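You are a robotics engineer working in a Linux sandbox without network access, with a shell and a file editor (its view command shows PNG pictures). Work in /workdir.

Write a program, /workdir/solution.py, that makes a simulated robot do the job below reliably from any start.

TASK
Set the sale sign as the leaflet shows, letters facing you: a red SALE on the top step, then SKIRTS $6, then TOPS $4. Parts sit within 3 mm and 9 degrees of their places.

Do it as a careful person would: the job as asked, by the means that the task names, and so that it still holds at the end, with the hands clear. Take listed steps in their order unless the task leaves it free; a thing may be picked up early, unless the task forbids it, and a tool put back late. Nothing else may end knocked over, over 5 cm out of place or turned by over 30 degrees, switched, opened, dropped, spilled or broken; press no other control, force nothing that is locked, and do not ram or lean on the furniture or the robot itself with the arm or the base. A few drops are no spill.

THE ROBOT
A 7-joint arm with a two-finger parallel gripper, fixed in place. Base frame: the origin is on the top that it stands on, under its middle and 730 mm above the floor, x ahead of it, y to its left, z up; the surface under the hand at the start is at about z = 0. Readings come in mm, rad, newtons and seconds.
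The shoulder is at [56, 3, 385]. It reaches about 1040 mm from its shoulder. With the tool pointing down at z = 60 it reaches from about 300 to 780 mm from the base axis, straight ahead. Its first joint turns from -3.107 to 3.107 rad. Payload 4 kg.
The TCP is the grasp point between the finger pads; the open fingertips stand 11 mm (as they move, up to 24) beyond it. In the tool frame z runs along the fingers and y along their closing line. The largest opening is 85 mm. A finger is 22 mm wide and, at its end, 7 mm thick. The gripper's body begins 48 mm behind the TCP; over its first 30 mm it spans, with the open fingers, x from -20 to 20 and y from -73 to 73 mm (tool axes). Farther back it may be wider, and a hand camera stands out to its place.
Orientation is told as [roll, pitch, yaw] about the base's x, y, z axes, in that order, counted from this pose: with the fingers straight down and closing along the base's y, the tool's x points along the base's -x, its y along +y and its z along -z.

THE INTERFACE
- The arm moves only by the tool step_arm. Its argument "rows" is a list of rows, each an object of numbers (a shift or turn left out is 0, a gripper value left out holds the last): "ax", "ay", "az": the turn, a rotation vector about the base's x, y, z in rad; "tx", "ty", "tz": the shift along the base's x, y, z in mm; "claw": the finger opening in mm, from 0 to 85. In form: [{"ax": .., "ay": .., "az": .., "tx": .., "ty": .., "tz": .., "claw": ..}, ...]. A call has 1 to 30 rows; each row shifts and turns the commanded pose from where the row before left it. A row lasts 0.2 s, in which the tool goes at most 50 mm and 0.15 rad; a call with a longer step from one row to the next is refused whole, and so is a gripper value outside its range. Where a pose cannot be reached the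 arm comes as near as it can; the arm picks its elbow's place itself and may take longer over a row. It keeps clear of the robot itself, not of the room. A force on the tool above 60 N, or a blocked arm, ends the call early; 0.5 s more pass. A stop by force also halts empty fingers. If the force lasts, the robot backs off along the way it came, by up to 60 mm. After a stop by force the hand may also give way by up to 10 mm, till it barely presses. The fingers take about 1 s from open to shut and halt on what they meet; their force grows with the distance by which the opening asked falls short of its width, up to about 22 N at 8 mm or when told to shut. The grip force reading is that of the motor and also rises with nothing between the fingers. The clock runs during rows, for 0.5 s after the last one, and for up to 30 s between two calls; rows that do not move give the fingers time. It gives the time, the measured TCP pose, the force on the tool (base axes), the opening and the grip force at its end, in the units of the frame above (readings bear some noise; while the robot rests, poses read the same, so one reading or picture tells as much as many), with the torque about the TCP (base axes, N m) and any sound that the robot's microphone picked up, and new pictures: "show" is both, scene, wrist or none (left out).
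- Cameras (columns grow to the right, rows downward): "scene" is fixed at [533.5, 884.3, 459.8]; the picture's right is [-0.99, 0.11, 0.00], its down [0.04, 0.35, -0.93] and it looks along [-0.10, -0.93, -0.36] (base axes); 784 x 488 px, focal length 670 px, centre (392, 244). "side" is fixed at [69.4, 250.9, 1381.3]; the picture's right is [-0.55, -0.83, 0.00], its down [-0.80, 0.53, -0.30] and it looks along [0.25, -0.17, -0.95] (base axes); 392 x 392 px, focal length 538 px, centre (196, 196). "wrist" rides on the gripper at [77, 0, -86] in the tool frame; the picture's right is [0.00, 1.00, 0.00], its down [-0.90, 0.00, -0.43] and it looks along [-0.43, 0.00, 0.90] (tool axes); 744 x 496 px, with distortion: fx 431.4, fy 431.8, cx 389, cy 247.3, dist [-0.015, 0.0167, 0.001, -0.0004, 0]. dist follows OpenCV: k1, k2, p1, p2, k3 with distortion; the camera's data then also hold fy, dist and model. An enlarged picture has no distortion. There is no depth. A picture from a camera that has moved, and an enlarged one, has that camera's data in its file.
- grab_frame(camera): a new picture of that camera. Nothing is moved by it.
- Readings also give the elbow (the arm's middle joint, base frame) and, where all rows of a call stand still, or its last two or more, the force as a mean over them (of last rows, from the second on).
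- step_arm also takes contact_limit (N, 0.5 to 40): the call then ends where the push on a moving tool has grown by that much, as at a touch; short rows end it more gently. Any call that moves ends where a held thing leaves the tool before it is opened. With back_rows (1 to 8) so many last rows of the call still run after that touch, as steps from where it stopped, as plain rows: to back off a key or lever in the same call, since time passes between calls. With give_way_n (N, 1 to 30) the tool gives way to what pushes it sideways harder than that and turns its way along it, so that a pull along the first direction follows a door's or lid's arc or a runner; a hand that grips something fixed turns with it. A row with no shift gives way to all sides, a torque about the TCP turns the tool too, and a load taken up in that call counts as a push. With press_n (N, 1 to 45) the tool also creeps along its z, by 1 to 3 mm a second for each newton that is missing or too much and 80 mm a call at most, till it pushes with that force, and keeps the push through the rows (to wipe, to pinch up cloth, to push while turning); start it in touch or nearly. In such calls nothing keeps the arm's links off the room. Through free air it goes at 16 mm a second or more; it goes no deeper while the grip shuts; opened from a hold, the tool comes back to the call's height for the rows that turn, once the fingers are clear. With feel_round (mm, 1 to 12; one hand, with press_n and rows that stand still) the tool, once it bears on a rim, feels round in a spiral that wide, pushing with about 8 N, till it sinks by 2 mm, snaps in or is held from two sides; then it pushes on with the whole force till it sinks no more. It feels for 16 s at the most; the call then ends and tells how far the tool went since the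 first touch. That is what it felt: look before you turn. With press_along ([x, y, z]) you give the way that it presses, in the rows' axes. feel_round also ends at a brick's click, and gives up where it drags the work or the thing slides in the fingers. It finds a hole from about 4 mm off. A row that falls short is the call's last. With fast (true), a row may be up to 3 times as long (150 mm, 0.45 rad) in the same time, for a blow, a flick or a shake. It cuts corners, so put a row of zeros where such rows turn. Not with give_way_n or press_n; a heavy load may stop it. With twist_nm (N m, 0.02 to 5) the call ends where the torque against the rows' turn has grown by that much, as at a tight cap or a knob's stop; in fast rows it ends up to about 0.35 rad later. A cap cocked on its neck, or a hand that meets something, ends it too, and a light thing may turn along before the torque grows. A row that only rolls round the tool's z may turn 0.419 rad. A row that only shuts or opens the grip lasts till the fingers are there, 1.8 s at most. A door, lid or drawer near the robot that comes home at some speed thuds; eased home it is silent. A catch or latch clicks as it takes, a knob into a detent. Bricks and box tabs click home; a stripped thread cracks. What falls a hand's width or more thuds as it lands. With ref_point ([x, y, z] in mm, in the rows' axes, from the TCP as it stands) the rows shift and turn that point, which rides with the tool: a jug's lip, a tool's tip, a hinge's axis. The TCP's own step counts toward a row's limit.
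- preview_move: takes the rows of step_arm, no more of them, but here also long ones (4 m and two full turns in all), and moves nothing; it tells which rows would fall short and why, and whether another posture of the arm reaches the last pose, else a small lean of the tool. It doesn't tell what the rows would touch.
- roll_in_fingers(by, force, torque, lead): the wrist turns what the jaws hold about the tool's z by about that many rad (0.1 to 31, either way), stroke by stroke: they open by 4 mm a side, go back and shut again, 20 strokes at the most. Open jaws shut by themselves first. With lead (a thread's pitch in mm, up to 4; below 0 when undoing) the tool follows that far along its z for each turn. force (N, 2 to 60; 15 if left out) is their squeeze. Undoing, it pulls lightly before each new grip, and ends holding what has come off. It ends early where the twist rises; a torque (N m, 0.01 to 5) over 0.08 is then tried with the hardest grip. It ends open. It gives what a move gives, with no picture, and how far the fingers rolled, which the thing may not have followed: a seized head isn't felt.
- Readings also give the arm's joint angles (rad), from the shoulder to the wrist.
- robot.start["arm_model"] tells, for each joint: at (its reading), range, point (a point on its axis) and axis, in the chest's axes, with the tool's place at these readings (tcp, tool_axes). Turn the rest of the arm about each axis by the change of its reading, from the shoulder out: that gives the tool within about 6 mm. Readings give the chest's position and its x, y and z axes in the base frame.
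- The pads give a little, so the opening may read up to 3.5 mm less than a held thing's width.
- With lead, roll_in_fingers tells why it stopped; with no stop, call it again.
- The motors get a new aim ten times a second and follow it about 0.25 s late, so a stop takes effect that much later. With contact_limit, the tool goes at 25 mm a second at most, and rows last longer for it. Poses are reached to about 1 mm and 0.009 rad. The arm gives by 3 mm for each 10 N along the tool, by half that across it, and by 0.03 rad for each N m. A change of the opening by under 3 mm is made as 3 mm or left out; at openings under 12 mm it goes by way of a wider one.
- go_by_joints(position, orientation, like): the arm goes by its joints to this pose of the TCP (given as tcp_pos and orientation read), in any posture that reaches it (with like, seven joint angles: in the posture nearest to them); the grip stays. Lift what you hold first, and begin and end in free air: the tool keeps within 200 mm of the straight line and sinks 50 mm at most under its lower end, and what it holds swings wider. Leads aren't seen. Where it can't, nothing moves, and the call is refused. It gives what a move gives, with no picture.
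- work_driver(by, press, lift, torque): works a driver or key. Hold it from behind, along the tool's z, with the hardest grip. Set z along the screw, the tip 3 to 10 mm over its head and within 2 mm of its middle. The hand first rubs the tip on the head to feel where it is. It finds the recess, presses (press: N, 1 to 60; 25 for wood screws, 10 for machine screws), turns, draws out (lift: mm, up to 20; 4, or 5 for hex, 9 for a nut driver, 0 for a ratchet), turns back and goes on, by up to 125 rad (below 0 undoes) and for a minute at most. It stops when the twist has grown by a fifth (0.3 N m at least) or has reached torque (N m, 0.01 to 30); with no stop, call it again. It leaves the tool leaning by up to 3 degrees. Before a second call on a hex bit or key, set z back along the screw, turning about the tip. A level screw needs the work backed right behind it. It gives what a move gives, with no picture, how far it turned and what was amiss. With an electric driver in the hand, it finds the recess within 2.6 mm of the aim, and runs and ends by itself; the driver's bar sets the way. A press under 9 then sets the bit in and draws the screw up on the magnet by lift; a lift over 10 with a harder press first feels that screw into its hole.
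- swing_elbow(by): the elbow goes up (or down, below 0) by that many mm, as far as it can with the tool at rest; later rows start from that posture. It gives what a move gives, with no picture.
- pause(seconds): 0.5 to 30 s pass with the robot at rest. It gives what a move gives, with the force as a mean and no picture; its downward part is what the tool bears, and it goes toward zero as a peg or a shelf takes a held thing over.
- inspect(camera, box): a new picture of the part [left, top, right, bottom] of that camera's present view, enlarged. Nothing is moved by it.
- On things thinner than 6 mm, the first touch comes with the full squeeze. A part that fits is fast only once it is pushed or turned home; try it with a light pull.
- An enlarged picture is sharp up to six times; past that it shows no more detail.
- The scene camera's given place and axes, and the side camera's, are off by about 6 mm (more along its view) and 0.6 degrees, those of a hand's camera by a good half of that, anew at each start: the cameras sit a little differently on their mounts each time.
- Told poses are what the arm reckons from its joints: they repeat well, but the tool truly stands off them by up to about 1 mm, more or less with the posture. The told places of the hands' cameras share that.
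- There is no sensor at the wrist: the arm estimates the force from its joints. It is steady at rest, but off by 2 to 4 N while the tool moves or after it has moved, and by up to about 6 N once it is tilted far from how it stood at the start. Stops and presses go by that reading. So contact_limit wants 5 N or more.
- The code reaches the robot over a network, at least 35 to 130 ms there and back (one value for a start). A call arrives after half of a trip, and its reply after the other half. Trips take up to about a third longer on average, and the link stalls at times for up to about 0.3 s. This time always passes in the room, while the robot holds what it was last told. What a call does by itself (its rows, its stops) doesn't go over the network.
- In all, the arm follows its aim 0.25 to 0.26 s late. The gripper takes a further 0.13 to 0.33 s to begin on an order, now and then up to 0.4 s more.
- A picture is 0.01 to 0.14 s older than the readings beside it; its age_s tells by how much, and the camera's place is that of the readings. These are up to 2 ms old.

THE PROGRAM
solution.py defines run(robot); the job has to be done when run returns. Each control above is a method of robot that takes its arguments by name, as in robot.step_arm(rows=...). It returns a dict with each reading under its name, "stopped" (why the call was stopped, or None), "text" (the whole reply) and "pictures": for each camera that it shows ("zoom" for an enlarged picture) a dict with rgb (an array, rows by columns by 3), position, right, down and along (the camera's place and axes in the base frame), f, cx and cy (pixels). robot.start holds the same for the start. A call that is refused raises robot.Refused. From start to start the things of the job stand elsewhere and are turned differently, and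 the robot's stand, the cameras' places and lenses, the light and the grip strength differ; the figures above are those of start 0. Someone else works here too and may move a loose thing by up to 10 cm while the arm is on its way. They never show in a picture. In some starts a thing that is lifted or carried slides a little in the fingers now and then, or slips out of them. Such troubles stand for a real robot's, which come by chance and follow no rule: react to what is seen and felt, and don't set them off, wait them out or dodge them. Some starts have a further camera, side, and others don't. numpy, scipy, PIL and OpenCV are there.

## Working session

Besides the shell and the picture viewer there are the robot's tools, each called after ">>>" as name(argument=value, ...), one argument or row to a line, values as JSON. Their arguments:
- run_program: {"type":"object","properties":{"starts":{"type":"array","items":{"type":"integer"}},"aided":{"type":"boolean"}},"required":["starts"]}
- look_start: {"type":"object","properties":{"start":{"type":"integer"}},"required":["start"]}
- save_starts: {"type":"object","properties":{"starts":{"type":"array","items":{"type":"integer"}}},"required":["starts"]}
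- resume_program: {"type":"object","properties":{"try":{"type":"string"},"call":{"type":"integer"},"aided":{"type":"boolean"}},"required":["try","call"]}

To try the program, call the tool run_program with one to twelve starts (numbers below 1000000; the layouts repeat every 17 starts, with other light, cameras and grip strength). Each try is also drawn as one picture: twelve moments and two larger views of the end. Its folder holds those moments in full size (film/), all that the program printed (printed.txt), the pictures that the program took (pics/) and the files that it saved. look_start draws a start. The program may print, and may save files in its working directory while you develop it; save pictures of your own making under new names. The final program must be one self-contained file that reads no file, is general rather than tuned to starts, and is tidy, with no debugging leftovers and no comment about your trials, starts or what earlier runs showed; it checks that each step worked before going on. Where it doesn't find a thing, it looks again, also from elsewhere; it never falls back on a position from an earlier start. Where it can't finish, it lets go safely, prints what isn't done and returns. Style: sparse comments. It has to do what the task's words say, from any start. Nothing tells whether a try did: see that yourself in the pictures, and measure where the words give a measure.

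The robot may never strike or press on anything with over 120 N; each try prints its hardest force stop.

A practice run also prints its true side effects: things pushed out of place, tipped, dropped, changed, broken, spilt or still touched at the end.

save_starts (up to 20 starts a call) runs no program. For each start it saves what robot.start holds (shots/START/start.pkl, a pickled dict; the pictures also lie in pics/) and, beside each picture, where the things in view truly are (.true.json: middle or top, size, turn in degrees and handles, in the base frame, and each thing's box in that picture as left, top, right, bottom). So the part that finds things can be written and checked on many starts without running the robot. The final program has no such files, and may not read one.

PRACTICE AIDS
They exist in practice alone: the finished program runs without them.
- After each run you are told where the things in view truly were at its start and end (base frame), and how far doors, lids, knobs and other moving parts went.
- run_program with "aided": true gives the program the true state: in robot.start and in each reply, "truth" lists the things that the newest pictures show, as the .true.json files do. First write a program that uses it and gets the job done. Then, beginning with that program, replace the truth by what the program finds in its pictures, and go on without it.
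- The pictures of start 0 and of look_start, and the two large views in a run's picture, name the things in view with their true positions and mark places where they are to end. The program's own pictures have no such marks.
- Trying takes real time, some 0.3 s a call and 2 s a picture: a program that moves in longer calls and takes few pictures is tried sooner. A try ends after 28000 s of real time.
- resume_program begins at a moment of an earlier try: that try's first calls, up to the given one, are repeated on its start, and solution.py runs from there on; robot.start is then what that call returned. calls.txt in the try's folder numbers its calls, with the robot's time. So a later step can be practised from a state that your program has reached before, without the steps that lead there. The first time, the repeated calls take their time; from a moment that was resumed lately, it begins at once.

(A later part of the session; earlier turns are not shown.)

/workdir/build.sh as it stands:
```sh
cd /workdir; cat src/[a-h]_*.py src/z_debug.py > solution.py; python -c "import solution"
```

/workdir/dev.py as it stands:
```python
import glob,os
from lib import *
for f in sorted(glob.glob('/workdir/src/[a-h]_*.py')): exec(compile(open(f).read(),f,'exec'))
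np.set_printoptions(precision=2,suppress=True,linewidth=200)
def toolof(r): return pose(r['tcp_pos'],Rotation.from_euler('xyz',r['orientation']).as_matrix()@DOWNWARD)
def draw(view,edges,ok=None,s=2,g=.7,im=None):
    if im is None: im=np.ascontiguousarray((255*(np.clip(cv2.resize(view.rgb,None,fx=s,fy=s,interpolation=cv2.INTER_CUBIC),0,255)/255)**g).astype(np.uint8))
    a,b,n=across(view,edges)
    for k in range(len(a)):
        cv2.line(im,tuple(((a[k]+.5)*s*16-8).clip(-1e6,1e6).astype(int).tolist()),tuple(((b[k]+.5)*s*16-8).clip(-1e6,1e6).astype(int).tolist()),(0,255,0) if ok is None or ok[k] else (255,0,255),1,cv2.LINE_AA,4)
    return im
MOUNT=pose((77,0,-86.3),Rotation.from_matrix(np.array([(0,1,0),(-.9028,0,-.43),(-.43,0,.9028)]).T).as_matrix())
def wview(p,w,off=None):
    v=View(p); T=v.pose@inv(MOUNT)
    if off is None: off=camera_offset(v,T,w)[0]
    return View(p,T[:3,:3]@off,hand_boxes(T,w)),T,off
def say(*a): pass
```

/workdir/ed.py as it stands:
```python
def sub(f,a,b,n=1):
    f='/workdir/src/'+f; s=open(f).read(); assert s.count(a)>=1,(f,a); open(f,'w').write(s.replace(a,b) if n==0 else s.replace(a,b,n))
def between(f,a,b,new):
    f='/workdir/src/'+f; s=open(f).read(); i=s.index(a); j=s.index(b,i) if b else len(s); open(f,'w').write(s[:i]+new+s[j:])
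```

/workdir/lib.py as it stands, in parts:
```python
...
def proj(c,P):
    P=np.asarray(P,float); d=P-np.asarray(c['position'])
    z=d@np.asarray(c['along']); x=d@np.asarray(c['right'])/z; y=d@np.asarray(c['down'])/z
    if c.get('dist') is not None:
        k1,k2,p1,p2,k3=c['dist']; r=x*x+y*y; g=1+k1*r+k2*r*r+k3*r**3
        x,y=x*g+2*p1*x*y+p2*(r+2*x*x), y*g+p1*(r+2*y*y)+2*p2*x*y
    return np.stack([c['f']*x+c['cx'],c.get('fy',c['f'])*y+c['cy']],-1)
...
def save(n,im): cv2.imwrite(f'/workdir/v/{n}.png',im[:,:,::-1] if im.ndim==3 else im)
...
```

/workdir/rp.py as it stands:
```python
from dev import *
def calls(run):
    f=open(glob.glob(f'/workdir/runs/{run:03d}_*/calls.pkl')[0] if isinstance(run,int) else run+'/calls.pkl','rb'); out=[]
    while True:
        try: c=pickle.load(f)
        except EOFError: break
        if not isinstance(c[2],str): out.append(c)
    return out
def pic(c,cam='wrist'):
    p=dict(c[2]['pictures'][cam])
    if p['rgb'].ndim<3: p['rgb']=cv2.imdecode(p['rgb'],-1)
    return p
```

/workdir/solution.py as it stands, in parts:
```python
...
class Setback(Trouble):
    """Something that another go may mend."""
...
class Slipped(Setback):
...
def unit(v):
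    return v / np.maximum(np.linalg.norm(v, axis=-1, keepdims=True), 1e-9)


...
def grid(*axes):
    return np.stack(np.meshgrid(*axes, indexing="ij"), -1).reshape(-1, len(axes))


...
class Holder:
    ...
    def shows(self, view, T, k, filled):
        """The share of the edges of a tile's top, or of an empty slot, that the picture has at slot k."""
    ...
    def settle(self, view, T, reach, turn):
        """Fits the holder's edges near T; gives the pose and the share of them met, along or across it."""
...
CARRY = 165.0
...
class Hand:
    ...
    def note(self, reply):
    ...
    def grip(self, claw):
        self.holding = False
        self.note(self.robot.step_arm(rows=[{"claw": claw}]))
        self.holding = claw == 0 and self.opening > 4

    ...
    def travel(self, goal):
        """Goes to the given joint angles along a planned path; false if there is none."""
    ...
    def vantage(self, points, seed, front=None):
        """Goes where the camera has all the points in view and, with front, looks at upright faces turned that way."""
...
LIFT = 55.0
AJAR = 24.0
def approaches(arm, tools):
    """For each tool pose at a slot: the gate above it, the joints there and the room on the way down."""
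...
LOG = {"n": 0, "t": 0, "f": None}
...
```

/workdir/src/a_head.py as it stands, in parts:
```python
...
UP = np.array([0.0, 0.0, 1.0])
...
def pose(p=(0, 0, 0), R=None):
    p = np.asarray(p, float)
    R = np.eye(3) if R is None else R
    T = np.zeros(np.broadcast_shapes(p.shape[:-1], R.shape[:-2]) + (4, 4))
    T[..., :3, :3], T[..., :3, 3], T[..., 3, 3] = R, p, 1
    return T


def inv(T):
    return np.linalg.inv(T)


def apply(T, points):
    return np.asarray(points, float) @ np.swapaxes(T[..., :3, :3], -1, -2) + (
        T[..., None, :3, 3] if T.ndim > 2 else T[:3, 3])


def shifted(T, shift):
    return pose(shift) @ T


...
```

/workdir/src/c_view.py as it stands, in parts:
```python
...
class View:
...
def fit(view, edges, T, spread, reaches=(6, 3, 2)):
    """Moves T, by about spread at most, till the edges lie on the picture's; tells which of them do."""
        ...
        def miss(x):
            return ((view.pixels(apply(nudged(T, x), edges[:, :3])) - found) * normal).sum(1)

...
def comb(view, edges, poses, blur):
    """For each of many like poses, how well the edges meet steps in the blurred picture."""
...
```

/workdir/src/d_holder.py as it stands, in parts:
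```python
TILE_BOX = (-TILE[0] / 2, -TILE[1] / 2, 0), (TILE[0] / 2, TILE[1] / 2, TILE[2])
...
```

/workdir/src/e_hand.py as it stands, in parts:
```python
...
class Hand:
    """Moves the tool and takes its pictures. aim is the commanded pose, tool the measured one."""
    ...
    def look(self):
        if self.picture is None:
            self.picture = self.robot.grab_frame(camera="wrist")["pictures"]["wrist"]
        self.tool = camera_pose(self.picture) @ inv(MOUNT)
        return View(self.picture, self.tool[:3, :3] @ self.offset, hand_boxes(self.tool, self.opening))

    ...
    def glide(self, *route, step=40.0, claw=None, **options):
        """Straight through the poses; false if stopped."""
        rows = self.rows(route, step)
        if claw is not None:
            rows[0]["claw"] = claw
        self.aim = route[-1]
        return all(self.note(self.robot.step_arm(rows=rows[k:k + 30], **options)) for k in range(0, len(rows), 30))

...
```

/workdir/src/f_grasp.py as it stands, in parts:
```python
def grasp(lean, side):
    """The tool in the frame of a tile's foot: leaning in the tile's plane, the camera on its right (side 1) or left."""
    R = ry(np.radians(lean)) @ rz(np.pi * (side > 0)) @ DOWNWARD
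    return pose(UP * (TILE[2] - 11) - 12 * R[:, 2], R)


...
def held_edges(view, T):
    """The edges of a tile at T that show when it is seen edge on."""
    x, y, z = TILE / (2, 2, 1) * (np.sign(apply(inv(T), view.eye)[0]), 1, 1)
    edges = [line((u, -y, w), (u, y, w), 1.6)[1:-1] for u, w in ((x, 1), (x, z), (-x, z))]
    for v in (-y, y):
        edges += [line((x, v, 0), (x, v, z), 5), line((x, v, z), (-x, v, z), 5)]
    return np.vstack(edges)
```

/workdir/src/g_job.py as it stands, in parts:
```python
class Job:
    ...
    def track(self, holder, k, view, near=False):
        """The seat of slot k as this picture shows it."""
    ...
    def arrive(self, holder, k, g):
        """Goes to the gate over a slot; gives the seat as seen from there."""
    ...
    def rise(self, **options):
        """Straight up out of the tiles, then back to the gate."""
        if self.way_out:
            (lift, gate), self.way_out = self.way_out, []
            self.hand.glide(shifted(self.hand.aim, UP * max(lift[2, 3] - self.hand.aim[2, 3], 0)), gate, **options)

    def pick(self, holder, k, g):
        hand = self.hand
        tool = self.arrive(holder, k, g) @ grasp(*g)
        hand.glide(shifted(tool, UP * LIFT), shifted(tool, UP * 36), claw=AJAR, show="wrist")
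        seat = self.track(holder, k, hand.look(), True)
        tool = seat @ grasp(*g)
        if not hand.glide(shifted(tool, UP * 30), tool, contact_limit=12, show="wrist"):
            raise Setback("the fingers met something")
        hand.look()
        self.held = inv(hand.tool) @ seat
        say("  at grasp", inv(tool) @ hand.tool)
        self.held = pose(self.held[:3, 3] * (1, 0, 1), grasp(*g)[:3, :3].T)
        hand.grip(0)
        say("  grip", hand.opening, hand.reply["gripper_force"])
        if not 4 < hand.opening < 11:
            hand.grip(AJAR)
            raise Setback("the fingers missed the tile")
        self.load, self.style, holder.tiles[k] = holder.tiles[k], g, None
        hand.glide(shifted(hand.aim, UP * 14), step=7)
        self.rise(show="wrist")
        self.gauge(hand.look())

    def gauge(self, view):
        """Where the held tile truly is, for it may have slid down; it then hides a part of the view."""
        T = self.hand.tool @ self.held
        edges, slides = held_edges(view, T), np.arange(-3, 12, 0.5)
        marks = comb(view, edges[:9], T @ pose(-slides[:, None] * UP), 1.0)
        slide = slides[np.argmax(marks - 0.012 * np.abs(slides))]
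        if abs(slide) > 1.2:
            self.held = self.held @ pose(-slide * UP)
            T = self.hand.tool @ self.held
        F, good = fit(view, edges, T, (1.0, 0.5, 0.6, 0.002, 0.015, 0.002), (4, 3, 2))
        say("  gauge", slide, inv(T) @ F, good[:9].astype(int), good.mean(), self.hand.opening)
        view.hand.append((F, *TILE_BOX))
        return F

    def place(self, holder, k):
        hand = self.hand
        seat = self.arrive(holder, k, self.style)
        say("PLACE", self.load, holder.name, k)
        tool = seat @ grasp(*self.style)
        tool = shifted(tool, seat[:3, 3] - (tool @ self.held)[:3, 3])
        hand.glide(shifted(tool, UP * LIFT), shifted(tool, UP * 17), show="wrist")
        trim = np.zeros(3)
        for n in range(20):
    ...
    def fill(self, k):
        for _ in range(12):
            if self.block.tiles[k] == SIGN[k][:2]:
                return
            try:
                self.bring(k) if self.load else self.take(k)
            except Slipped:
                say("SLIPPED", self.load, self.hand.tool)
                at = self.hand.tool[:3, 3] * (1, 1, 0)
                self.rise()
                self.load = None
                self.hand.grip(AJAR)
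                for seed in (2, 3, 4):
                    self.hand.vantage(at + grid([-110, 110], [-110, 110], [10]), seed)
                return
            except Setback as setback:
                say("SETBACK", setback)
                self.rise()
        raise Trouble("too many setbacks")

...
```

View /workdir/v/a.png

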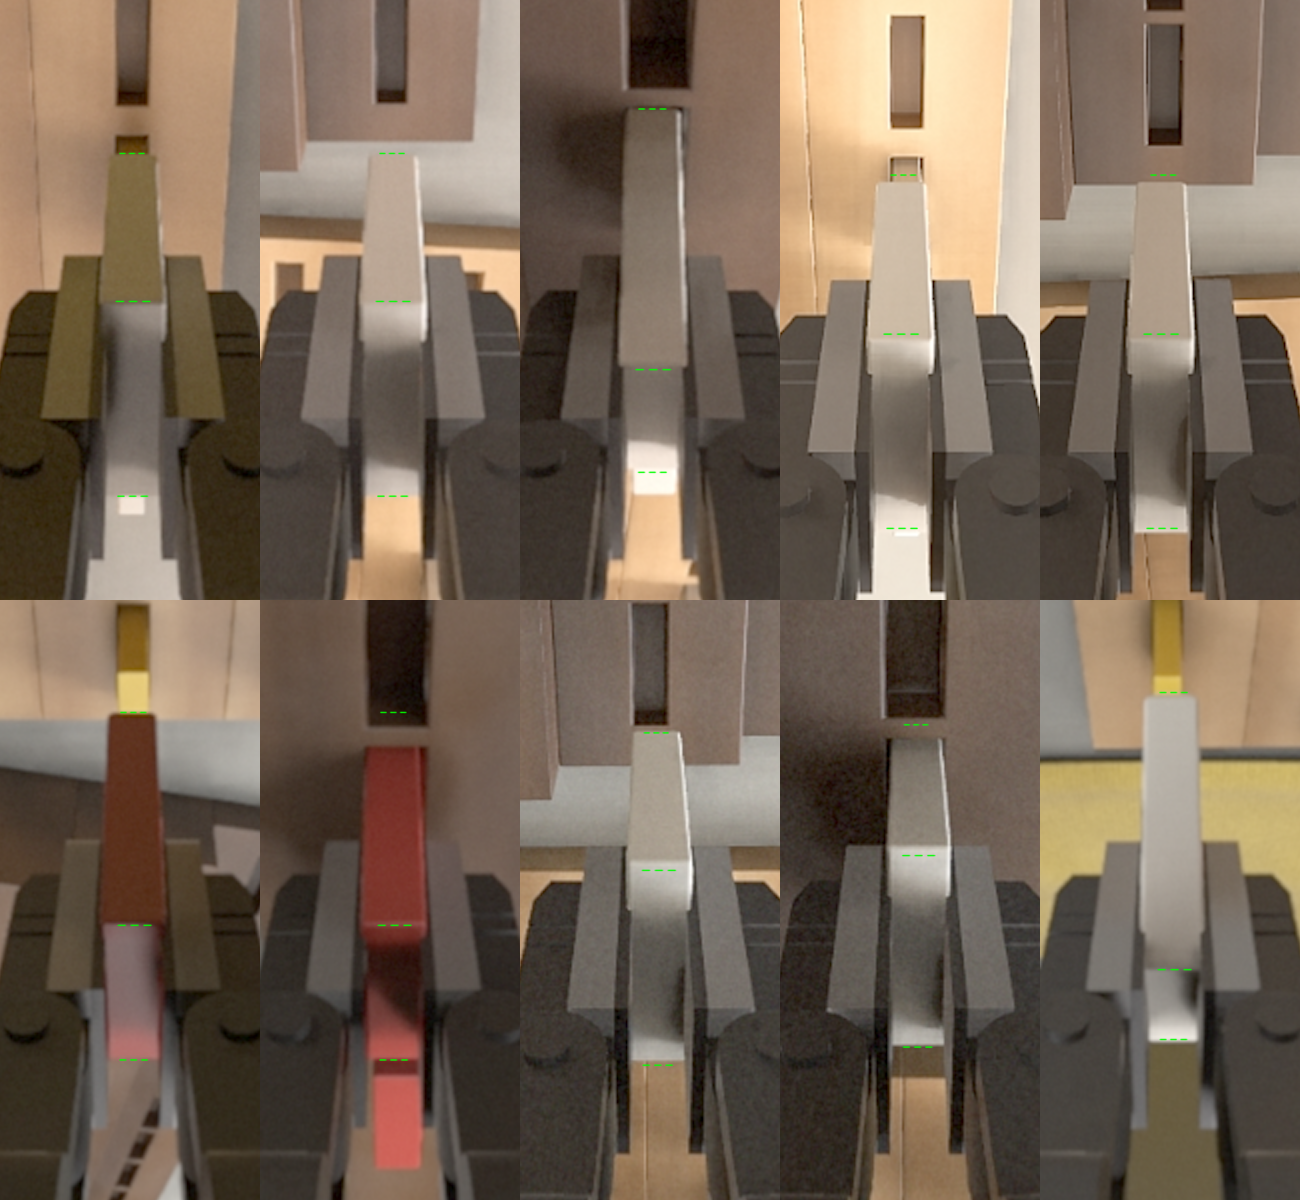

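```bash
cd /workdir && python - <<'E'
from ed import *
between('g_job.py','    def gauge','    def place','''    def gauge(self, view, loose=True):
        """Where the held tile truly is, for it may have slid down; it then hides a part of the view."""
        T = self.hand.tool @ self.held
        edges, slide = held_edges(view, T), 0
        if loose:
            slides = np.arange(-3, 12, 0.25)
            poses = T @ pose(-slides[:, None] * UP)
            marks = [comb(view, edges[k:k + 3], poses, 1.2) for k in (0, 3, 6)]
            slide = slides[np.argmax(np.dot((0.6, 2, 1), marks) + 0.3 * (np.abs(slides) < 0.9))]
            if abs(slide) > 1:
                self.held = self.held @ pose(-slide * UP)
                T = self.hand.tool @ self.held
        F, good = fit(view, edges, T, (1.5, 0.5, 0.4, 0.002, 0.015 if loose else 0.004, 0.002), (5, 3, 2))
        say("  gauge", slide, inv(T) @ F, good[:9].astype(int), good.mean(), self.hand.opening)
        view.hand.append((F, *TILE_BOX))
        return F

''')
sub('g_job.py','''        hand.glide(shifted(hand.aim, UP * 14), step=7)
        self.rise(show="wrist")
        self.gauge(hand.look())
''','''        tile = self.gauge(hand.look(), False)
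        self.held = inv(hand.tool) @ tile
        hand.glide(shifted(hand.aim, UP * 14), step=7)
        self.rise()
''')
E
cat > t31.py <<'E'
from rp import *
import re,sys
for run in sorted(glob.glob('runs/011_*')):
    C=calls(run); L=open(run+'/log.txt').read().split('\n')
    off=np.array([float(x) for x in re.findall(r'\[(.*?)\]',L[0])[0].split()])
    res=[];g=None; job=Job.__new__(Job); job.hand=Hand.__new__(Hand); job.hand.opening=8; bad=[]; miss=[]
    for l in L:
        if 'TAKE' in l: g=eval(re.findall(r'\(-?\d+, -?1\)',l)[0]); job.held=inv(grasp(*g)); first=True
        if 'gauge' in l:
            n=int(l.split()[0]); r=C[n][2]
            v,T,_=wview(pic(C[n]),8,off); job.hand.tool=T
            F=job.gauge(v,not first); c=apply(F,(0,0,22))
            if first: job.held=inv(T)@F; first=False
            else:
                H=job.held; job.held=H@pose((0,0,4)); job.gauge(v); e=(inv(H)@job.held)[2,3]; job.held=H
                if abs(e)>1.2: miss.append((n,g,round(e,1)))
            tr=[t['centre'] for m in (n,n-1) for t in C[m][2].get('truth',[]) if np.linalg.norm(c-t['centre'])<15]
            if tr:
                d=F[:3,:3].T@(c-tr[0]); res.append(d); bad.append((n,g,d[2].round(1)))
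    res=np.array(res); m=np.median(res,0); print(run[-7:],len(res),m,'sd',res.std(0),[(n,g,float(d)) for n,g,d in bad if abs(d-m[2])>1.8][:5],'miss',len(miss),[(n,g,float(d)) for n,g,d in miss[:4]])
E
python t31.py 2>&1 | tail -50
```

```text
start17 63 [-0.84 -0.41 -0.73] sd [1.25 0.43 0.45] [] miss 2 [(241, (-32, -1), 6.2), (242, (-32, -1), -3.2)]
start18 66 [-0.69 -0.29 -0.03] sd [0.78 0.4  0.57] [] miss 2 [(129, (0, 1), 1.2), (144, (0, 1), 1.8)]
start21 62 [-1.48  0.2   0.16] sd [0.48 0.31 0.4 ] [] miss 0 []
start22 61 [-0.94 -0.3  -0.34] sd [0.43 0.34 0.5 ] [] miss 7 [(55, (0, 1), 4.0), (72, (0, 1), 4.0), (119, (0, 1), 4.0), (166, (0, 1), 4.0)]
start23 61 [-1.2  -0.5  -0.45] sd [0.46 0.34 0.49] [] miss 3 [(175, (0, 1), 4.0), (193, (0, 1), 5.7), (225, (12, 1), 4.0)]
start24 66 [-0.27 -0.38 -1.97] sd [0.41 0.3  0.42] [] miss 1 [(232, (16, 1), 1.8)]
start25 138 [-1.37  0.71 -1.21] sd [0.45 0.35 0.51] [] miss 1 [(68, (0, 1), 4.0)]
start26 60 [-1.58 -0.23  0.25] sd [0.48 0.34 0.58] [(278, (0, 1), 2.2)] miss 1 [(298, (0, 1), 4.0)]
start27 61 [-0.52 -0.17 -0.43] sd [1.09 0.48 0.69] [(291, (-16, -1), 2.4)] miss 10 [(34, (-40, 1), 4.0), (36, (-40, 1), 4.0), (37, (-40, 1), 4.0), (53, (16, 1), 4.0)]
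start28 65 [-0.61  0.47 -0.27] sd [0.42 0.31 0.42] [] miss 0 []
start29 60 [-0.82 -0.12  0.05] sd [0.43 0.37 0.48] [] miss 1 [(225, (12, 1), 4.0)]
start30 69 [-1.74 -0.12 -1.11] sd [0.5  0.43 0.5 ] [] miss 1 [(277, (0, 1), 4.0)]
```

```bash
cd /workdir && python - <<'E'
from ed import *
between('g_job.py','    def place','    def fill','''    def offset(self, holder, k):
        """From the held tile's foot to its seat."""
        view = self.hand.look()
        tile = self.gauge(view)
        seat = self.track(holder, k, view, True)
        say("  tile", inv(seat) @ tile)
        return seat[:3, 3] - tile[:3, 3]

    def place(self, holder, k):
        hand = self.hand
        seat = self.arrive(holder, k, self.style)
        say("PLACE", self.load, holder.name, k)
        goal = seat @ grasp(*self.style)
        goal = shifted(goal, seat[:3, 3] - (goal @ self.held)[:3, 3])
        hand.glide(shifted(goal, UP * LIFT), shifted(goal, UP * 17), show="wrist")
        for n in range(16):
            dither = 0.3 * n ** 0.5 * np.array([1.6 * np.sin(2.4 * n), np.cos(2.4 * n), 0])
            goal = pose(self.offset(holder, k) + hand.tool[:3, 3] + seat[:3, :3] @ dither, goal[:3, :3])
            free = hand.glide(shifted(goal, UP * 14), shifted(goal, UP * 0.8), step=2.5, contact_limit=7, show="wrist")
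            say("  insert", free, seat[:3, :3].T @ (hand.tool[:3, 3] - goal[:3, 3]), hand.reply["wrist_force"])
            if self.offset(holder, k)[2] > -5.5:
                break
            hand.glide(shifted(hand.aim, UP * (goal[2, 3] + 17 - hand.aim[2, 3])), show="wrist")
        else:
            raise Setback("the tile does not go in")
        hand.grip(AJAR)
        holder.tiles[k], self.load = self.load, None
        self.rise(show="wrist")
        view = hand.look()
        T, share = holder.settle(view, holder.pose, 0, 0)
        say("  check", share, holder.shows(view, T, k, True), holder.shows(view, T, k, False))

''')
E
cat > src/y_drop.py <<'E'


RNG = np.random.default_rng(int(abs(hash(str(np.random.rand()))) % 1e6))
plain_bring = Job.bring


def dropping_bring(self, k):
    if RNG.random() < DROP and self.__dict__.setdefault("drops", {}).get(k, 0) < 1:
        self.drops[k] = 1
        hand = self.hand
        gate, q, room = (x[0] for x in approaches(hand.arm, (self.block.pose @ self.block.seat(k) @ grasp(*self.style))[None]))
        t = np.clip(RNG.uniform(-0.3, 1.15), 0, 1)
        v = unit(gate[:3, 3] - hand.tool[:3, 3]) * (1, 1, 0) * RNG.uniform(0, 20) * (0 < t < 1)
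        if room > 0 and t > 0:
            hand.travel(hand.q + t * (q - hand.q))
        if t == 0:
            hand.glide(shifted(hand.aim, UP * -RNG.uniform(0, 60)))
        hand.holding = False
        rows = [dict(tx=v[0], ty=v[1], claw=20) for _ in range(4)]
        hand.note(self.robot.step_arm(rows=rows)); hand.aim = hand.tool
        hand.glide(shifted(hand.aim, UP * max(0, CARRY - hand.aim[2, 3])))
        say("DROPPED", self.load, k, round(t, 2), hand.tool[:3, 3])
        pickle.dump((LOG["n"], self.load, hand.tool, hand.offset, hand.arm.bench, [(h.pose, h.tiles) for h in (self.block, *self.racks)]), open("drop%d.pkl" % k, "wb"))
        raise Slipped("dropped")
    return plain_bring(self, k)


Job.bring = dropping_bring
E
cat > drop.sh <<'E'
cd /workdir; sh build.sh; echo "DROP = $1" >> solution.py; cat src/y_drop.py >> solution.py
E
python - <<'E'
from ed import *
sub('g_job.py','''                for seed in (2, 3, 4):
                    self.hand.vantage(at + grid([-110, 110], [-110, 110], [10]), seed)
''','''                for seed, front in enumerate((None, self.hand.arm.bench[:3, 0], -self.hand.arm.bench[:3, 0])):
                    try:
                        self.hand.vantage(at + grid([-90, 90], [-90, 90], [10]), seed, front)
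                    except Setback:
                        say("no view")
''')
E
sh drop.sh 0.4
```

```text
(no output)
```

>>> run_program(
  starts=[42,43,53,55,61,63],
  aided=true,
)

```text
start 42: the program ran to its end; ended at 509 s after 336 calls; force stops 0; side effects: none; picture: runs/015_start42/film.png
truly, at the start (base frame, mm): sign block middle [357.0, -152.0, 28.0], turned -137.0 degrees; letter tile middle [102.0, -290.0, 27.0], turned -135.0 degrees; letter tile middle [143.0, -331.0, 27.0], turned -135.0 degrees; letter tile middle [112.0, -362.0, 27.0], turned -135.0 degrees; letter tile middle [184.0, -372.0, 27.0], turned -135.0 degrees; letter tile middle [621.0, 53.0, 27.0], turned -137.0 degrees; letter tile middle [612.0, 125.0, 27.0], turned -137.0 degrees; letter tile middle [652.0, 83.0, 27.0], turned -137.0 degrees; letter tile middle [510.0, 109.0, 27.0], turned -137.0 degrees; letter tile middle [41.0, -351.0, 27.0], turned -135.0 degrees; letter tile middle [479.0, 80.0, 27.0], turned -137.0 degrees; price tile middle [173.0, -301.0, 27.0], turned -135.0 degrees; price tile middle [518.0, 37.0, 27.0], turned -137.0 degrees; letter tile middle [589.0, 24.0, 27.0], turned -137.0 degrees; letter tile middle [132.0, -260.0, 27.0], turned -135.0 degrees; letter tile middle [153.0, -403.0, 27.0], turned -135.0 degrees
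truly, at the end (base frame, mm): sign block middle [357.0, -152.0, 28.0], turned -137.0 degrees; letter tile middle [431.0, -151.0, 67.0], turned -137.0 degrees; letter tile middle [404.0, -175.0, 67.0], turned -137.0 degrees; letter tile middle [180.0, -336.0, 20.0], turned -144.0 degrees; letter tile middle [350.0, -226.0, 67.0], turned -137.0 degrees; letter tile middle [328.0, -179.0, 47.0], turned -137.0 degrees; letter tile middle [510.0, -32.0, 22.0], turned -137.0 degrees; letter tile middle [409.0, -103.0, 47.0], turned -137.0 degrees; letter tile middle [382.0, -128.0, 47.0], turned -137.0 degrees; letter tile middle [429.0, -15.0, 27.0], turned -137.0 degrees; letter tile middle [441.0, 151.0, 4.0], turned -7.0 degrees; price tile middle [243.0, -190.0, 27.0], turned -137.0 degrees; price tile middle [250.0, -251.0, 47.0], turned -137.0 degrees; letter tile middle [356.0, -153.0, 47.0], turned -137.0 degrees; letter tile middle [366.0, -127.0, 58.0], turned -136.0 degrees; letter tile middle [375.0, -66.0, 27.0], turned -137.0 degrees

start 43: the program ran to its end; ended at 757 s after 518 calls; force stops 1, the hardest at 69 N; side effects: none; picture: runs/015_start43/film.png
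truly, at the start (base frame, mm): sign block middle [395.0, 158.0, 28.0], turned -94.0 degrees; letter tile middle [255.0, -133.0, 27.0], turned -89.0 degrees; letter tile middle [313.0, -132.0, 27.0], turned -89.0 degrees; letter tile middle [314.0, -175.0, 27.0], turned -89.0 degrees; letter tile middle [371.0, -131.0, 27.0], turned -89.0 degrees; letter tile middle [388.0, 476.0, 27.0], turned -90.0 degrees; letter tile middle [330.0, 518.0, 27.0], turned -90.0 degrees; letter tile middle [388.0, 519.0, 27.0], turned -90.0 degrees; letter tile middle [272.0, 432.0, 27.0], turned -90.0 degrees; letter tile middle [256.0, -219.0, 27.0], turned -89.0 degrees; letter tile middle [272.0, 389.0, 27.0], turned -90.0 degrees; price tile middle [312.0, -89.0, 27.0], turned -89.0 degrees; price tile middle [330.0, 389.0, 27.0], turned -90.0 degrees; letter tile middle [388.0, 433.0, 27.0], turned -90.0 degrees; letter tile middle [254.0, -90.0, 27.0], turned -89.0 degrees; letter tile middle [372.0, -174.0, 27.0], turned -89.0 degrees
truly, at the end (base frame, mm): sign block middle [395.0, 158.0, 28.0], turned -94.0 degrees; letter tile middle [448.0, 211.0, 67.0], turned -94.0 degrees; letter tile middle [446.0, 173.0, 67.0], turned -93.0 degrees; letter tile middle [435.0, -2.0, 78.0], turned -92.0 degrees; letter tile middle [441.0, 99.0, 67.0], turned -94.0 degrees; letter tile middle [434.0, 232.0, 72.0], turned -137.0 degrees; letter tile middle [382.0, 386.0, 20.0], turned -173.0 degrees; letter tile middle [400.0, 230.0, 47.0], turned -93.0 degrees; letter tile middle [358.0, 229.0, 20.0], turned 176.0 degrees; letter tile middle [356.0, 307.0, 27.0], turned -94.0 degrees; letter tile middle [403.0, 304.0, 47.0], turned -94.0 degrees; price tile middle [338.0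, 54.0, 27.0], turned -94.0 degrees; price tile middle [386.0, -71.0, 32.0], turned -90.0 degrees; letter tile middle [419.0, 325.0, 51.0], turned -4.0 degrees; letter tile middle [352.0, 271.0, 27.0], turned -95.0 degrees; letter tile middle [346.0, 239.0, 28.0], turned -95.0 degrees

start 53: the program ran to its end; ended at 627 s after 379 calls; force stops 0; side effects: none; picture: runs/015_start53/film.png
truly, at the start (base frame, mm): sign block middle [389.0, 143.0, 28.0], turned -90.0 degrees; letter tile middle [273.0, -119.0, 27.0], turned -95.0 degrees; letter tile middle [331.0, -124.0, 27.0], turned -95.0 degrees; letter tile middle [328.0, -166.0, 27.0], turned -95.0 degrees; letter tile middle [389.0, -128.0, 27.0], turned -95.0 degrees; letter tile middle [390.0, 486.0, 27.0], turned -87.0 degrees; letter tile middle [330.0, 525.0, 27.0], turned -87.0 degrees; letter tile middle [388.0, 529.0, 27.0], turned -87.0 degrees; letter tile middle [277.0, 436.0, 27.0], turned -87.0 degrees; letter tile middle [266.0, -205.0, 27.0], turned -95.0 degrees; letter tile middle [279.0, 393.0, 27.0], turned -87.0 degrees; price tile middle [334.0, -81.0, 27.0], turned -95.0 degrees; price tile middle [337.0, 397.0, 27.0], turned -87.0 degrees; letter tile middle [393.0, 443.0, 27.0], turned -87.0 degrees; letter tile middle [277.0, -76.0, 27.0], turned -95.0 degrees; letter tile middle [385.0, -171.0, 27.0], turned -95.0 degrees
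truly, at the end (base frame, mm): sign block middle [384.0, 144.0, 28.0], turned -92.0 degrees; letter tile middle [317.0, -35.0, 17.0], turned 178.0 degrees; letter tile middle [434.0, 161.0, 67.0], turned -92.0 degrees; letter tile middle [434.0, 124.0, 67.0], turned -92.0 degrees; letter tile middle [400.0, -48.0, 13.0], turned 86.0 degrees; letter tile middle [320.0, 112.0, 20.0], turned -64.0 degrees; letter tile middle [387.0, 253.0, 47.0], turned -92.0 degrees; letter tile middle [386.0, 216.0, 47.0], turned -92.0 degrees; letter tile middle [385.0, 179.0, 47.0], turned -92.0 degrees; letter tile middle [338.0, 291.0, 27.0], turned -92.0 degrees; letter tile middle [306.0, 198.0, 16.0], turned -67.0 degrees; price tile middle [330.0, 36.0, 27.0], turned -93.0 degrees; price tile middle [386.0, 103.0, 45.0], turned 164.0 degrees; letter tile middle [365.0, 139.0, 40.0], turned -180.0 degrees; letter tile middle [338.0, 254.0, 27.0], turned -92.0 degrees; letter tile middle [336.0, 217.0, 27.0], turned -92.0 degrees

start 55: the program ran to its end; ended at 557 s after 355 calls; force stops 0; side effects: none; picture: runs/015_start55/film.png
truly, at the start (base frame, mm): sign block middle [415.0, -82.0, 28.0], turned -131.0 degrees; letter tile middle [172.0, -219.0, 27.0], turned -135.0 degrees; letter tile middle [213.0, -260.0, 27.0], turned -135.0 degrees; letter tile middle [183.0, -291.0, 27.0], turned -135.0 degrees; letter tile middle [254.0, -301.0, 27.0], turned -135.0 degrees; letter tile middle [680.0, 123.0, 27.0], turned -141.0 degrees; letter tile middle [677.0, 195.0, 27.0], turned -141.0 degrees; letter tile middle [714.0, 150.0, 27.0], turned -141.0 degrees; letter tile middle [574.0, 186.0, 27.0], turned -141.0 degrees; letter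 tile middle [111.0, -280.0, 27.0], turned -135.0 degrees; letter tile middle [540.0, 158.0, 27.0], turned -141.0 degrees; price tile middle [244.0, -230.0, 27.0], turned -135.0 degrees; price tile middle [577.0, 113.0, 27.0], turned -141.0 degrees; letter tile middle [647.0, 96.0, 27.0], turned -141.0 degrees; letter tile middle [203.0, -189.0, 27.0], turned -135.0 degrees; letter tile middle [224.0, -332.0, 27.0], turned -135.0 degrees
truly, at the end (base frame, mm): sign block middle [391.0, -59.0, 28.0], turned -127.0 degrees; letter tile middle [465.0, -45.0, 67.0], turned -126.0 degrees; letter tile middle [442.0, -75.0, 67.0], turned -127.0 degrees; letter tile middle [421.0, -104.0, 67.0], turned -127.0 degrees; letter tile middle [398.0, -133.0, 67.0], turned -127.0 degrees; letter tile middle [380.0, -136.0, 72.0], turned -173.0 degrees; letter tile middle [458.0, 28.0, 47.0], turned -127.0 degrees; letter tile middle [423.0, -11.0, 40.0], turned -120.0 degrees; letter tile middle [440.0, -47.0, 78.0], turned -131.0 degrees; letter tile middle [439.0, 87.0, 27.0], turned -127.0 degrees; letter tile middle [478.0, 59.0, 47.0], turned -127.0 degrees; price tile middle [287.0, -116.0, 27.0], turned -127.0 degrees; price tile middle [303.0, -176.0, 47.0], turned -127.0 degrees; letter tile middle [390.0, -61.0, 47.0], turned -127.0 degrees; letter tile middle [417.0, 58.0, 27.0], turned -127.0 degrees; letter tile middle [368.0, -261.0, 16.0], turned -124.0 degrees

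start 61: the program ran to its end; ended at 644 s after 418 calls; force stops 0; side effects: none; picture: runs/015_start61/film.png
truly, at the start (base frame, mm): sign block middle [435.0, -12.0, 28.0], turned -147.0 degrees; letter tile middle [172.0, -149.0, 27.0], turned -135.0 degrees; letter tile middle [213.0, -190.0, 27.0], turned -135.0 degrees; letter tile middle [183.0, -220.0, 27.0], turned -135.0 degrees; letter tile middle [254.0, -231.0, 27.0], turned -135.0 degrees; letter tile middle [685.0, 198.0, 27.0], turned -140.0 degrees; letter tile middle [680.0, 270.0, 27.0], turned -140.0 degrees; letter tile middle [718.0, 226.0, 27.0], turned -140.0 degrees; letter tile middle [577.0, 259.0, 27.0], turned -140.0 degrees; letter tile middle [111.0, -210.0, 27.0], turned -135.0 degrees; letter tile middle [544.0, 232.0, 27.0], turned -140.0 degrees; price tile middle [244.0, -159.0, 27.0], turned -135.0 degrees; price tile middle [582.0, 187.0, 27.0], turned -140.0 degrees; letter tile middle [652.0, 171.0, 27.0], turned -140.0 degrees; letter tile middle [203.0, -118.0, 27.0], turned -135.0 degrees; letter tile middle [224.0, -261.0, 27.0], turned -135.0 degrees
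truly, at the end (base frame, mm): sign block middle [435.0, -12.0, 28.0], turned -147.0 degrees; letter tile middle [219.0, -170.0, 20.0], turned -131.0 degrees; letter tile middle [477.0, -43.0, 67.0], turned -147.0 degrees; letter tile middle [174.0, -267.0, 32.0], turned -48.0 degrees; letter tile middle [416.0, -84.0, 67.0], turned -147.0 degrees; letter tile middle [513.0, 2.0, 72.0], turned 171.0 degrees; letter tile middle [678.0, 266.0, 30.0], turned -140.0 degrees; letter tile middle [495.0, 29.0, 47.0], turned -146.0 degrees; letter tile middle [464.0, 8.0, 47.0], turned -147.0 degrees; letter tile middle [529.0, 111.0, 27.0], turned -147.0 degrees; letter tile middle [545.0, 232.0, 27.0], turned -140.0 degrees; price tile middle [317.0, -30.0, 27.0], turned -147.0 degrees; price tile middle [443.0, 107.0, 4.0], turned 124.0 degrees; letter tile middle [433.0, -12.0, 47.0], turned -147.0 degrees; letter tile middle [498.0, 91.0, 27.0], turned -147.0 degrees; letter tile middle [399.0, -163.0, 4.0], turned -141.0 degrees

start 63: the program ran to its end; ended at 553 s after 353 calls; force stops 0; side effects: none; picture: runs/015_start63/film.png
truly, at the start (base frame, mm): sign block middle [375.0, 146.0, 28.0], turned -80.0 degrees; letter tile middle [277.0, -134.0, 27.0], turned -90.0 degrees; letter tile middle [335.0, -134.0, 27.0], turned -90.0 degrees; letter tile middle [335.0, -177.0, 27.0], turned -90.0 degrees; letter tile middle [393.0, -134.0, 27.0], turned -90.0 degrees; letter tile middle [401.0, 461.0, 27.0], turned -94.0 degrees; letter tile middle [345.0, 508.0, 27.0], turned -94.0 degrees; letter tile middle [403.0, 504.0, 27.0], turned -94.0 degrees; letter tile middle [282.0, 425.0, 27.0], turned -94.0 degrees; letter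 tile middle [277.0, -220.0, 27.0], turned -90.0 degrees; letter tile middle [279.0, 383.0, 27.0], turned -94.0 degrees; price tile middle [335.0, -91.0, 27.0], turned -90.0 degrees; price tile middle [337.0, 379.0, 27.0], turned -94.0 degrees; letter tile middle [398.0, 418.0, 27.0], turned -94.0 degrees; letter tile middle [277.0, -91.0, 27.0], turned -90.0 degrees; letter tile middle [393.0, -177.0, 27.0], turned -90.0 degrees
truly, at the end (base frame, mm): sign block middle [375.0, 146.0, 28.0], turned -80.0 degrees; letter tile middle [426.0, 238.0, 72.0], turned -35.0 degrees; letter tile middle [412.0, 19.0, 53.0], turned -82.0 degrees; letter tile middle [428.0, 135.0, 67.0], turned -80.0 degrees; letter tile middle [434.0, 99.0, 67.0], turned -80.0 degrees; letter tile middle [363.0, 79.0, 40.0], turned -134.0 degrees; letter tile middle [357.0, 253.0, 47.0], turned -80.0 degrees; letter tile middle [361.0, 216.0, 47.0], turned -80.0 degrees; letter tile middle [370.0, 180.0, 47.0], turned -80.0 degrees; letter tile middle [389.0, 218.0, 60.0], turned -134.0 degrees; letter tile middle [351.0, 289.0, 47.0], turned -80.0 degrees; price tile middle [345.0, 29.0, 27.0], turned -81.0 degrees; price tile middle [378.0, 302.0, 78.0], turned -91.0 degrees; letter tile middle [399.0, 414.0, 30.0], turned -94.0 degrees; letter tile middle [307.0, 245.0, 27.0], turned -80.0 degrees; letter tile middle [314.0, 208.0, 27.0], turned -80.0 degrees
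```

```bash
cd /workdir && for f in runs/015_*/log.txt; do echo "== $f inserts $(grep -c insert $f) places $(grep -c PLACE $f) drops $(grep -c DROPPED $f)"; grep -E "SETBACK|STOP go|STOP.*blocked|STOP.*above|REFUSED|no view|locate block" $f | cut -c1-130 | head -7; done; cat > t33.py <<'E'
from rp import *
D=[]; ims=[]
for run in sorted(glob.glob('runs/015_*')):
    C=calls(run)
    for f in sorted(glob.glob(run+'/drop*.pkl'),key=lambda f:int(f.split('drop')[1][:-4])):
        n,load,tool,off,bench,hs=pickle.load(open(f,'rb'))
        ns=[m for m in range(n+1,min(n+25,len(C))) if C[m][0]=='grab_frame'][:3]
        odd=lambda c:[t for t in c[2].get('truth',[]) if 'tile' in t['name'] and (t['tilt']>8 or abs(t['centre'][2]-27)%20 not in (0,1,19))]
        before=[t for m in range(max(0,n-60),n-2) for t in odd(C[m]) ]
        new=[t for m in ns for t in odd(C[m]) if not any(np.linalg.norm(np.subtract(t['centre'],b['centre']))<3 for b in before)]
        new.sort(key=lambda t:np.linalg.norm(np.subtract(t['centre'],tool[:3,3])[:2]))
        D.append(dict(run=run,n=n,load=load,tool=tool,off=off,bench=bench,hs=hs,pics=[pic(C[m]) for m in ns],truth=new[0] if new else None))
        t=D[-1]['truth']; c=np.array(t['centre']) if t else tool[:3,3]*(1,1,0)+(0,0,30)
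        p=D[-1]['pics'][0]; uv=proj(p,c); s=0.8 if t else 0.5
        im=cv2.warpAffine(p['rgb'],np.array([[s,0,80-s*uv[0]],[0,s,80-s*uv[1]]]),(160,160))
        cv2.putText(im,'%d %s%s %s'%(len(D)-1,load[0][0],load[1],'%d/%d'%(t['tilt'],np.linalg.norm((c-tool[:3,3])[:2])) if t else '?'),(2,14),0,.5,(0,255,0),1)
        ims.append(im)
pickle.dump(D,open('drops.pkl','wb'))
while len(ims)%8: ims.append(ims[0]*0)
save('a',np.vstack([np.hstack(ims[k:k+8]) for k in range(0,len(ims),8)]))
E
python t33.py
```

```text
== runs/015_start42/log.txt inserts 13 places 13 drops 5
12 36s locate block [-6.26 -2.88 -0.52 | 0.2 0.1 -0.1] 0.89
336 509s locate block [0.86 0.09 -0.18 | -0.1 0.1 0.2] 0.93
== runs/015_start43/log.txt inserts 72 places 12 drops 10
14 46s locate block [5.11 3.28 -0.46 | -0.1 0.0 -0.1] 0.98
326 493s SETBACK the tile does not go in
363 532s SETBACK the tile does not go in
400 570s SETBACK the tile does not go in
463 663s SETBACK the tile does not go in
518 757s locate block [2.18 2.96 0.07 | -0.0 -0.3 -0.3] 0.82
== runs/015_start53/log.txt inserts 12 places 11 drops 8
14 50s locate block [-0.62 -4.53 0.22 | -0.2 0.1 -0.1] 0.95
208 359s SETBACK the block is not where it was
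237 411s locate block [-0.24 -7.78 0.25 | -0.2 0.1 -1.3] 0.92
379 627s locate block [1.01 1.78 0.98 | 0.2 -0.0 0.2] 0.88
== runs/015_start55/log.txt inserts 14 places 14 drops 5
15 42s locate block [-6.89 -3.81 -0.60 | -0.1 -0.1 -0.1] 0.98
149 224s SETBACK the block is not where it was
173 257s locate block [-0.66 -33.66 -0.86 | -0.1 -0.2 4.1] 0.85
355 557s locate block [-1.02 2.88 0.15 | -0.1 0.0 0.2] 0.92
== runs/015_start61/log.txt inserts 12 places 9 drops 8
10 28s locate block [2.93 14.57 0.60 | 0.4 0.0 0.3] 0.99
15 41s SETBACK the slot is out of reach
19 52s SETBACK the slot is out of reach
22 53s SETBACK the slot is out of reach
73 133s STOP go_by_joints the held thing left the tool; the commanded pose is now the measured one [-0.5, 0.1, -0.6]
138 230s no view
278 440s SETBACK the fingers met something
== runs/015_start63/log.txt inserts 10 places 10 drops 8
12 38s locate block [39.08 -3.85 -1.92 | -0.0 0.3 -0.8] 0.94
353 553s locate block [3.28 0.76 0.29 | -0.0 -0.3 -0.1] 0.87
```

View /workdir/v/a.png

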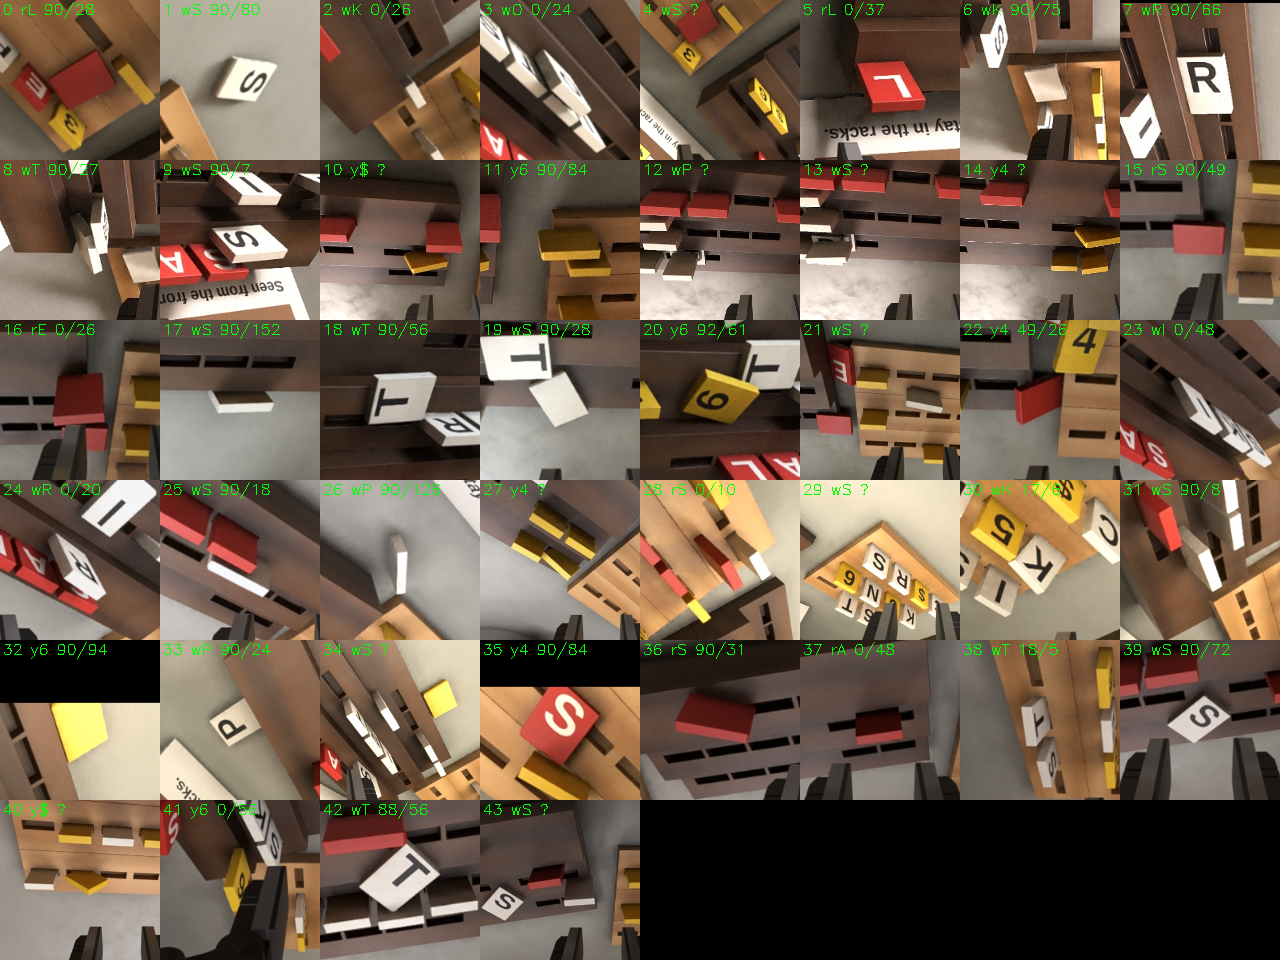

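```bash
cd /workdir && sed -n '/^13[0-9] /p;/^14[0-9] /p;/^15[0-9] /p;/^17[0-6] /p' runs/015_start55/log.txt | grep -v gauge | cut -c1-130; python - <<'E'
from rp import *
C=calls('runs/015_start55'); last=None
for n,c in enumerate(C):
    for t in c[2].get('truth',[]):
        if 'block' in t['name']:
            if last is not None and np.linalg.norm(np.subtract(t['centre'],last))>1.5: print(n,c[0],t['centre'],t['yaw'])
            last=t['centre']
E
grep -E "^(19[5-9]|20[0-9]) " runs/015_start53/log.txt | grep -v gauge | cut -c1-130
```

```text
136 208s TAKE ('white', 'R') left rack 2 for 7 (0, 1) -18.00
138 211s   track left rack [-0.05 0.08 -0.52 | -0.1 0.2 -0.0] 0.98 False [(19, 19), (22, 22)]
140 212s   track left rack [0.61 0.20 -0.30 | -0.0 0.2 -0.0] 0.98 True [(7, 7), (16, 16)]
141 215s   at grasp [0.12 -0.50 0.50 | 0.1 0.0 0.1]
142 216s   grip 8.10 37.30
147 223s   track block [-0.49 0.05 -0.50 | -0.2 0.1 0.2] 0.79 False [(24, 24), (0, 0)]
148 223s PLACE ('white', 'R') block 7
149 224s   track block [-0.25 -0.38 -0.15 | 0.0 -0.0 -0.0] 0.12 True [(0, 17), (0, 0)]
149 224s SETBACK the block is not where it was
153 229s DROPPED ('white', 'R') 7 0.09 [445.5 -27.4 164.7]
153 229s SLIPPED ('white', 'R') [445.50 -27.40 164.70 | 74.4 -163.7 -0.1]
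171 254s   track block [-3.23 -4.92 -0.26 | 0.0 0.1 -0.7] 0.11 False [(4, 24), (0, 0)]
173 257s locate block [-0.66 -33.66 -0.86 | -0.1 -0.2 4.1] 0.85
175 260s   track block [-0.35 0.22 -0.92 | -0.2 -0.3 -0.0] 0.83 False [(24, 24), (0, 0)]
176 260s PLACE ('white', 'T') block 8
149 step_arm [391.0, -59.0, 28.0] -127.0
196 344s   track left rack [-0.06 -0.01 0.05 | 0.0 0.4 0.0] 0.98 False [(19, 19), (10, 10)]
198 345s   track left rack [0.05 -0.23 0.86 | -0.1 0.2 0.0] 0.71 True [(5, 5), (0, 0)]
199 347s   at grasp [0.04 -0.11 0.54 | -0.1 0.1 -0.0]
200 348s   grip 8.00 34.60
205 355s   track block [-0.49 0.33 0.54 | 0.4 0.1 -0.1] 0.85 False [(22, 22), (0, 0)]
206 355s PLACE ('white', 'S') block 9
207 357s   track block [0.27 0.00 0.26 | 0.2 0.0 -0.1] 0.91 True [(13, 14), (0, 0)]
207 357s   tile [-0.24 1.80 19.17 | 0.2 0.4 -0.0]
208 359s STOP step_arm stopped in row 6: the force on the tool changed by as much as was asked; the commanded pose now lies on the
208 359s   insert False [ 0.17  0.2  11.36] [0.1, 0.1, 1.9]
208 359s   track block [0.32 1.51 -0.50 | -0.0 0.0 -0.2] 0.15 True [(2, 14), (0, 0)]
208 359s SETBACK the block is not where it was
```

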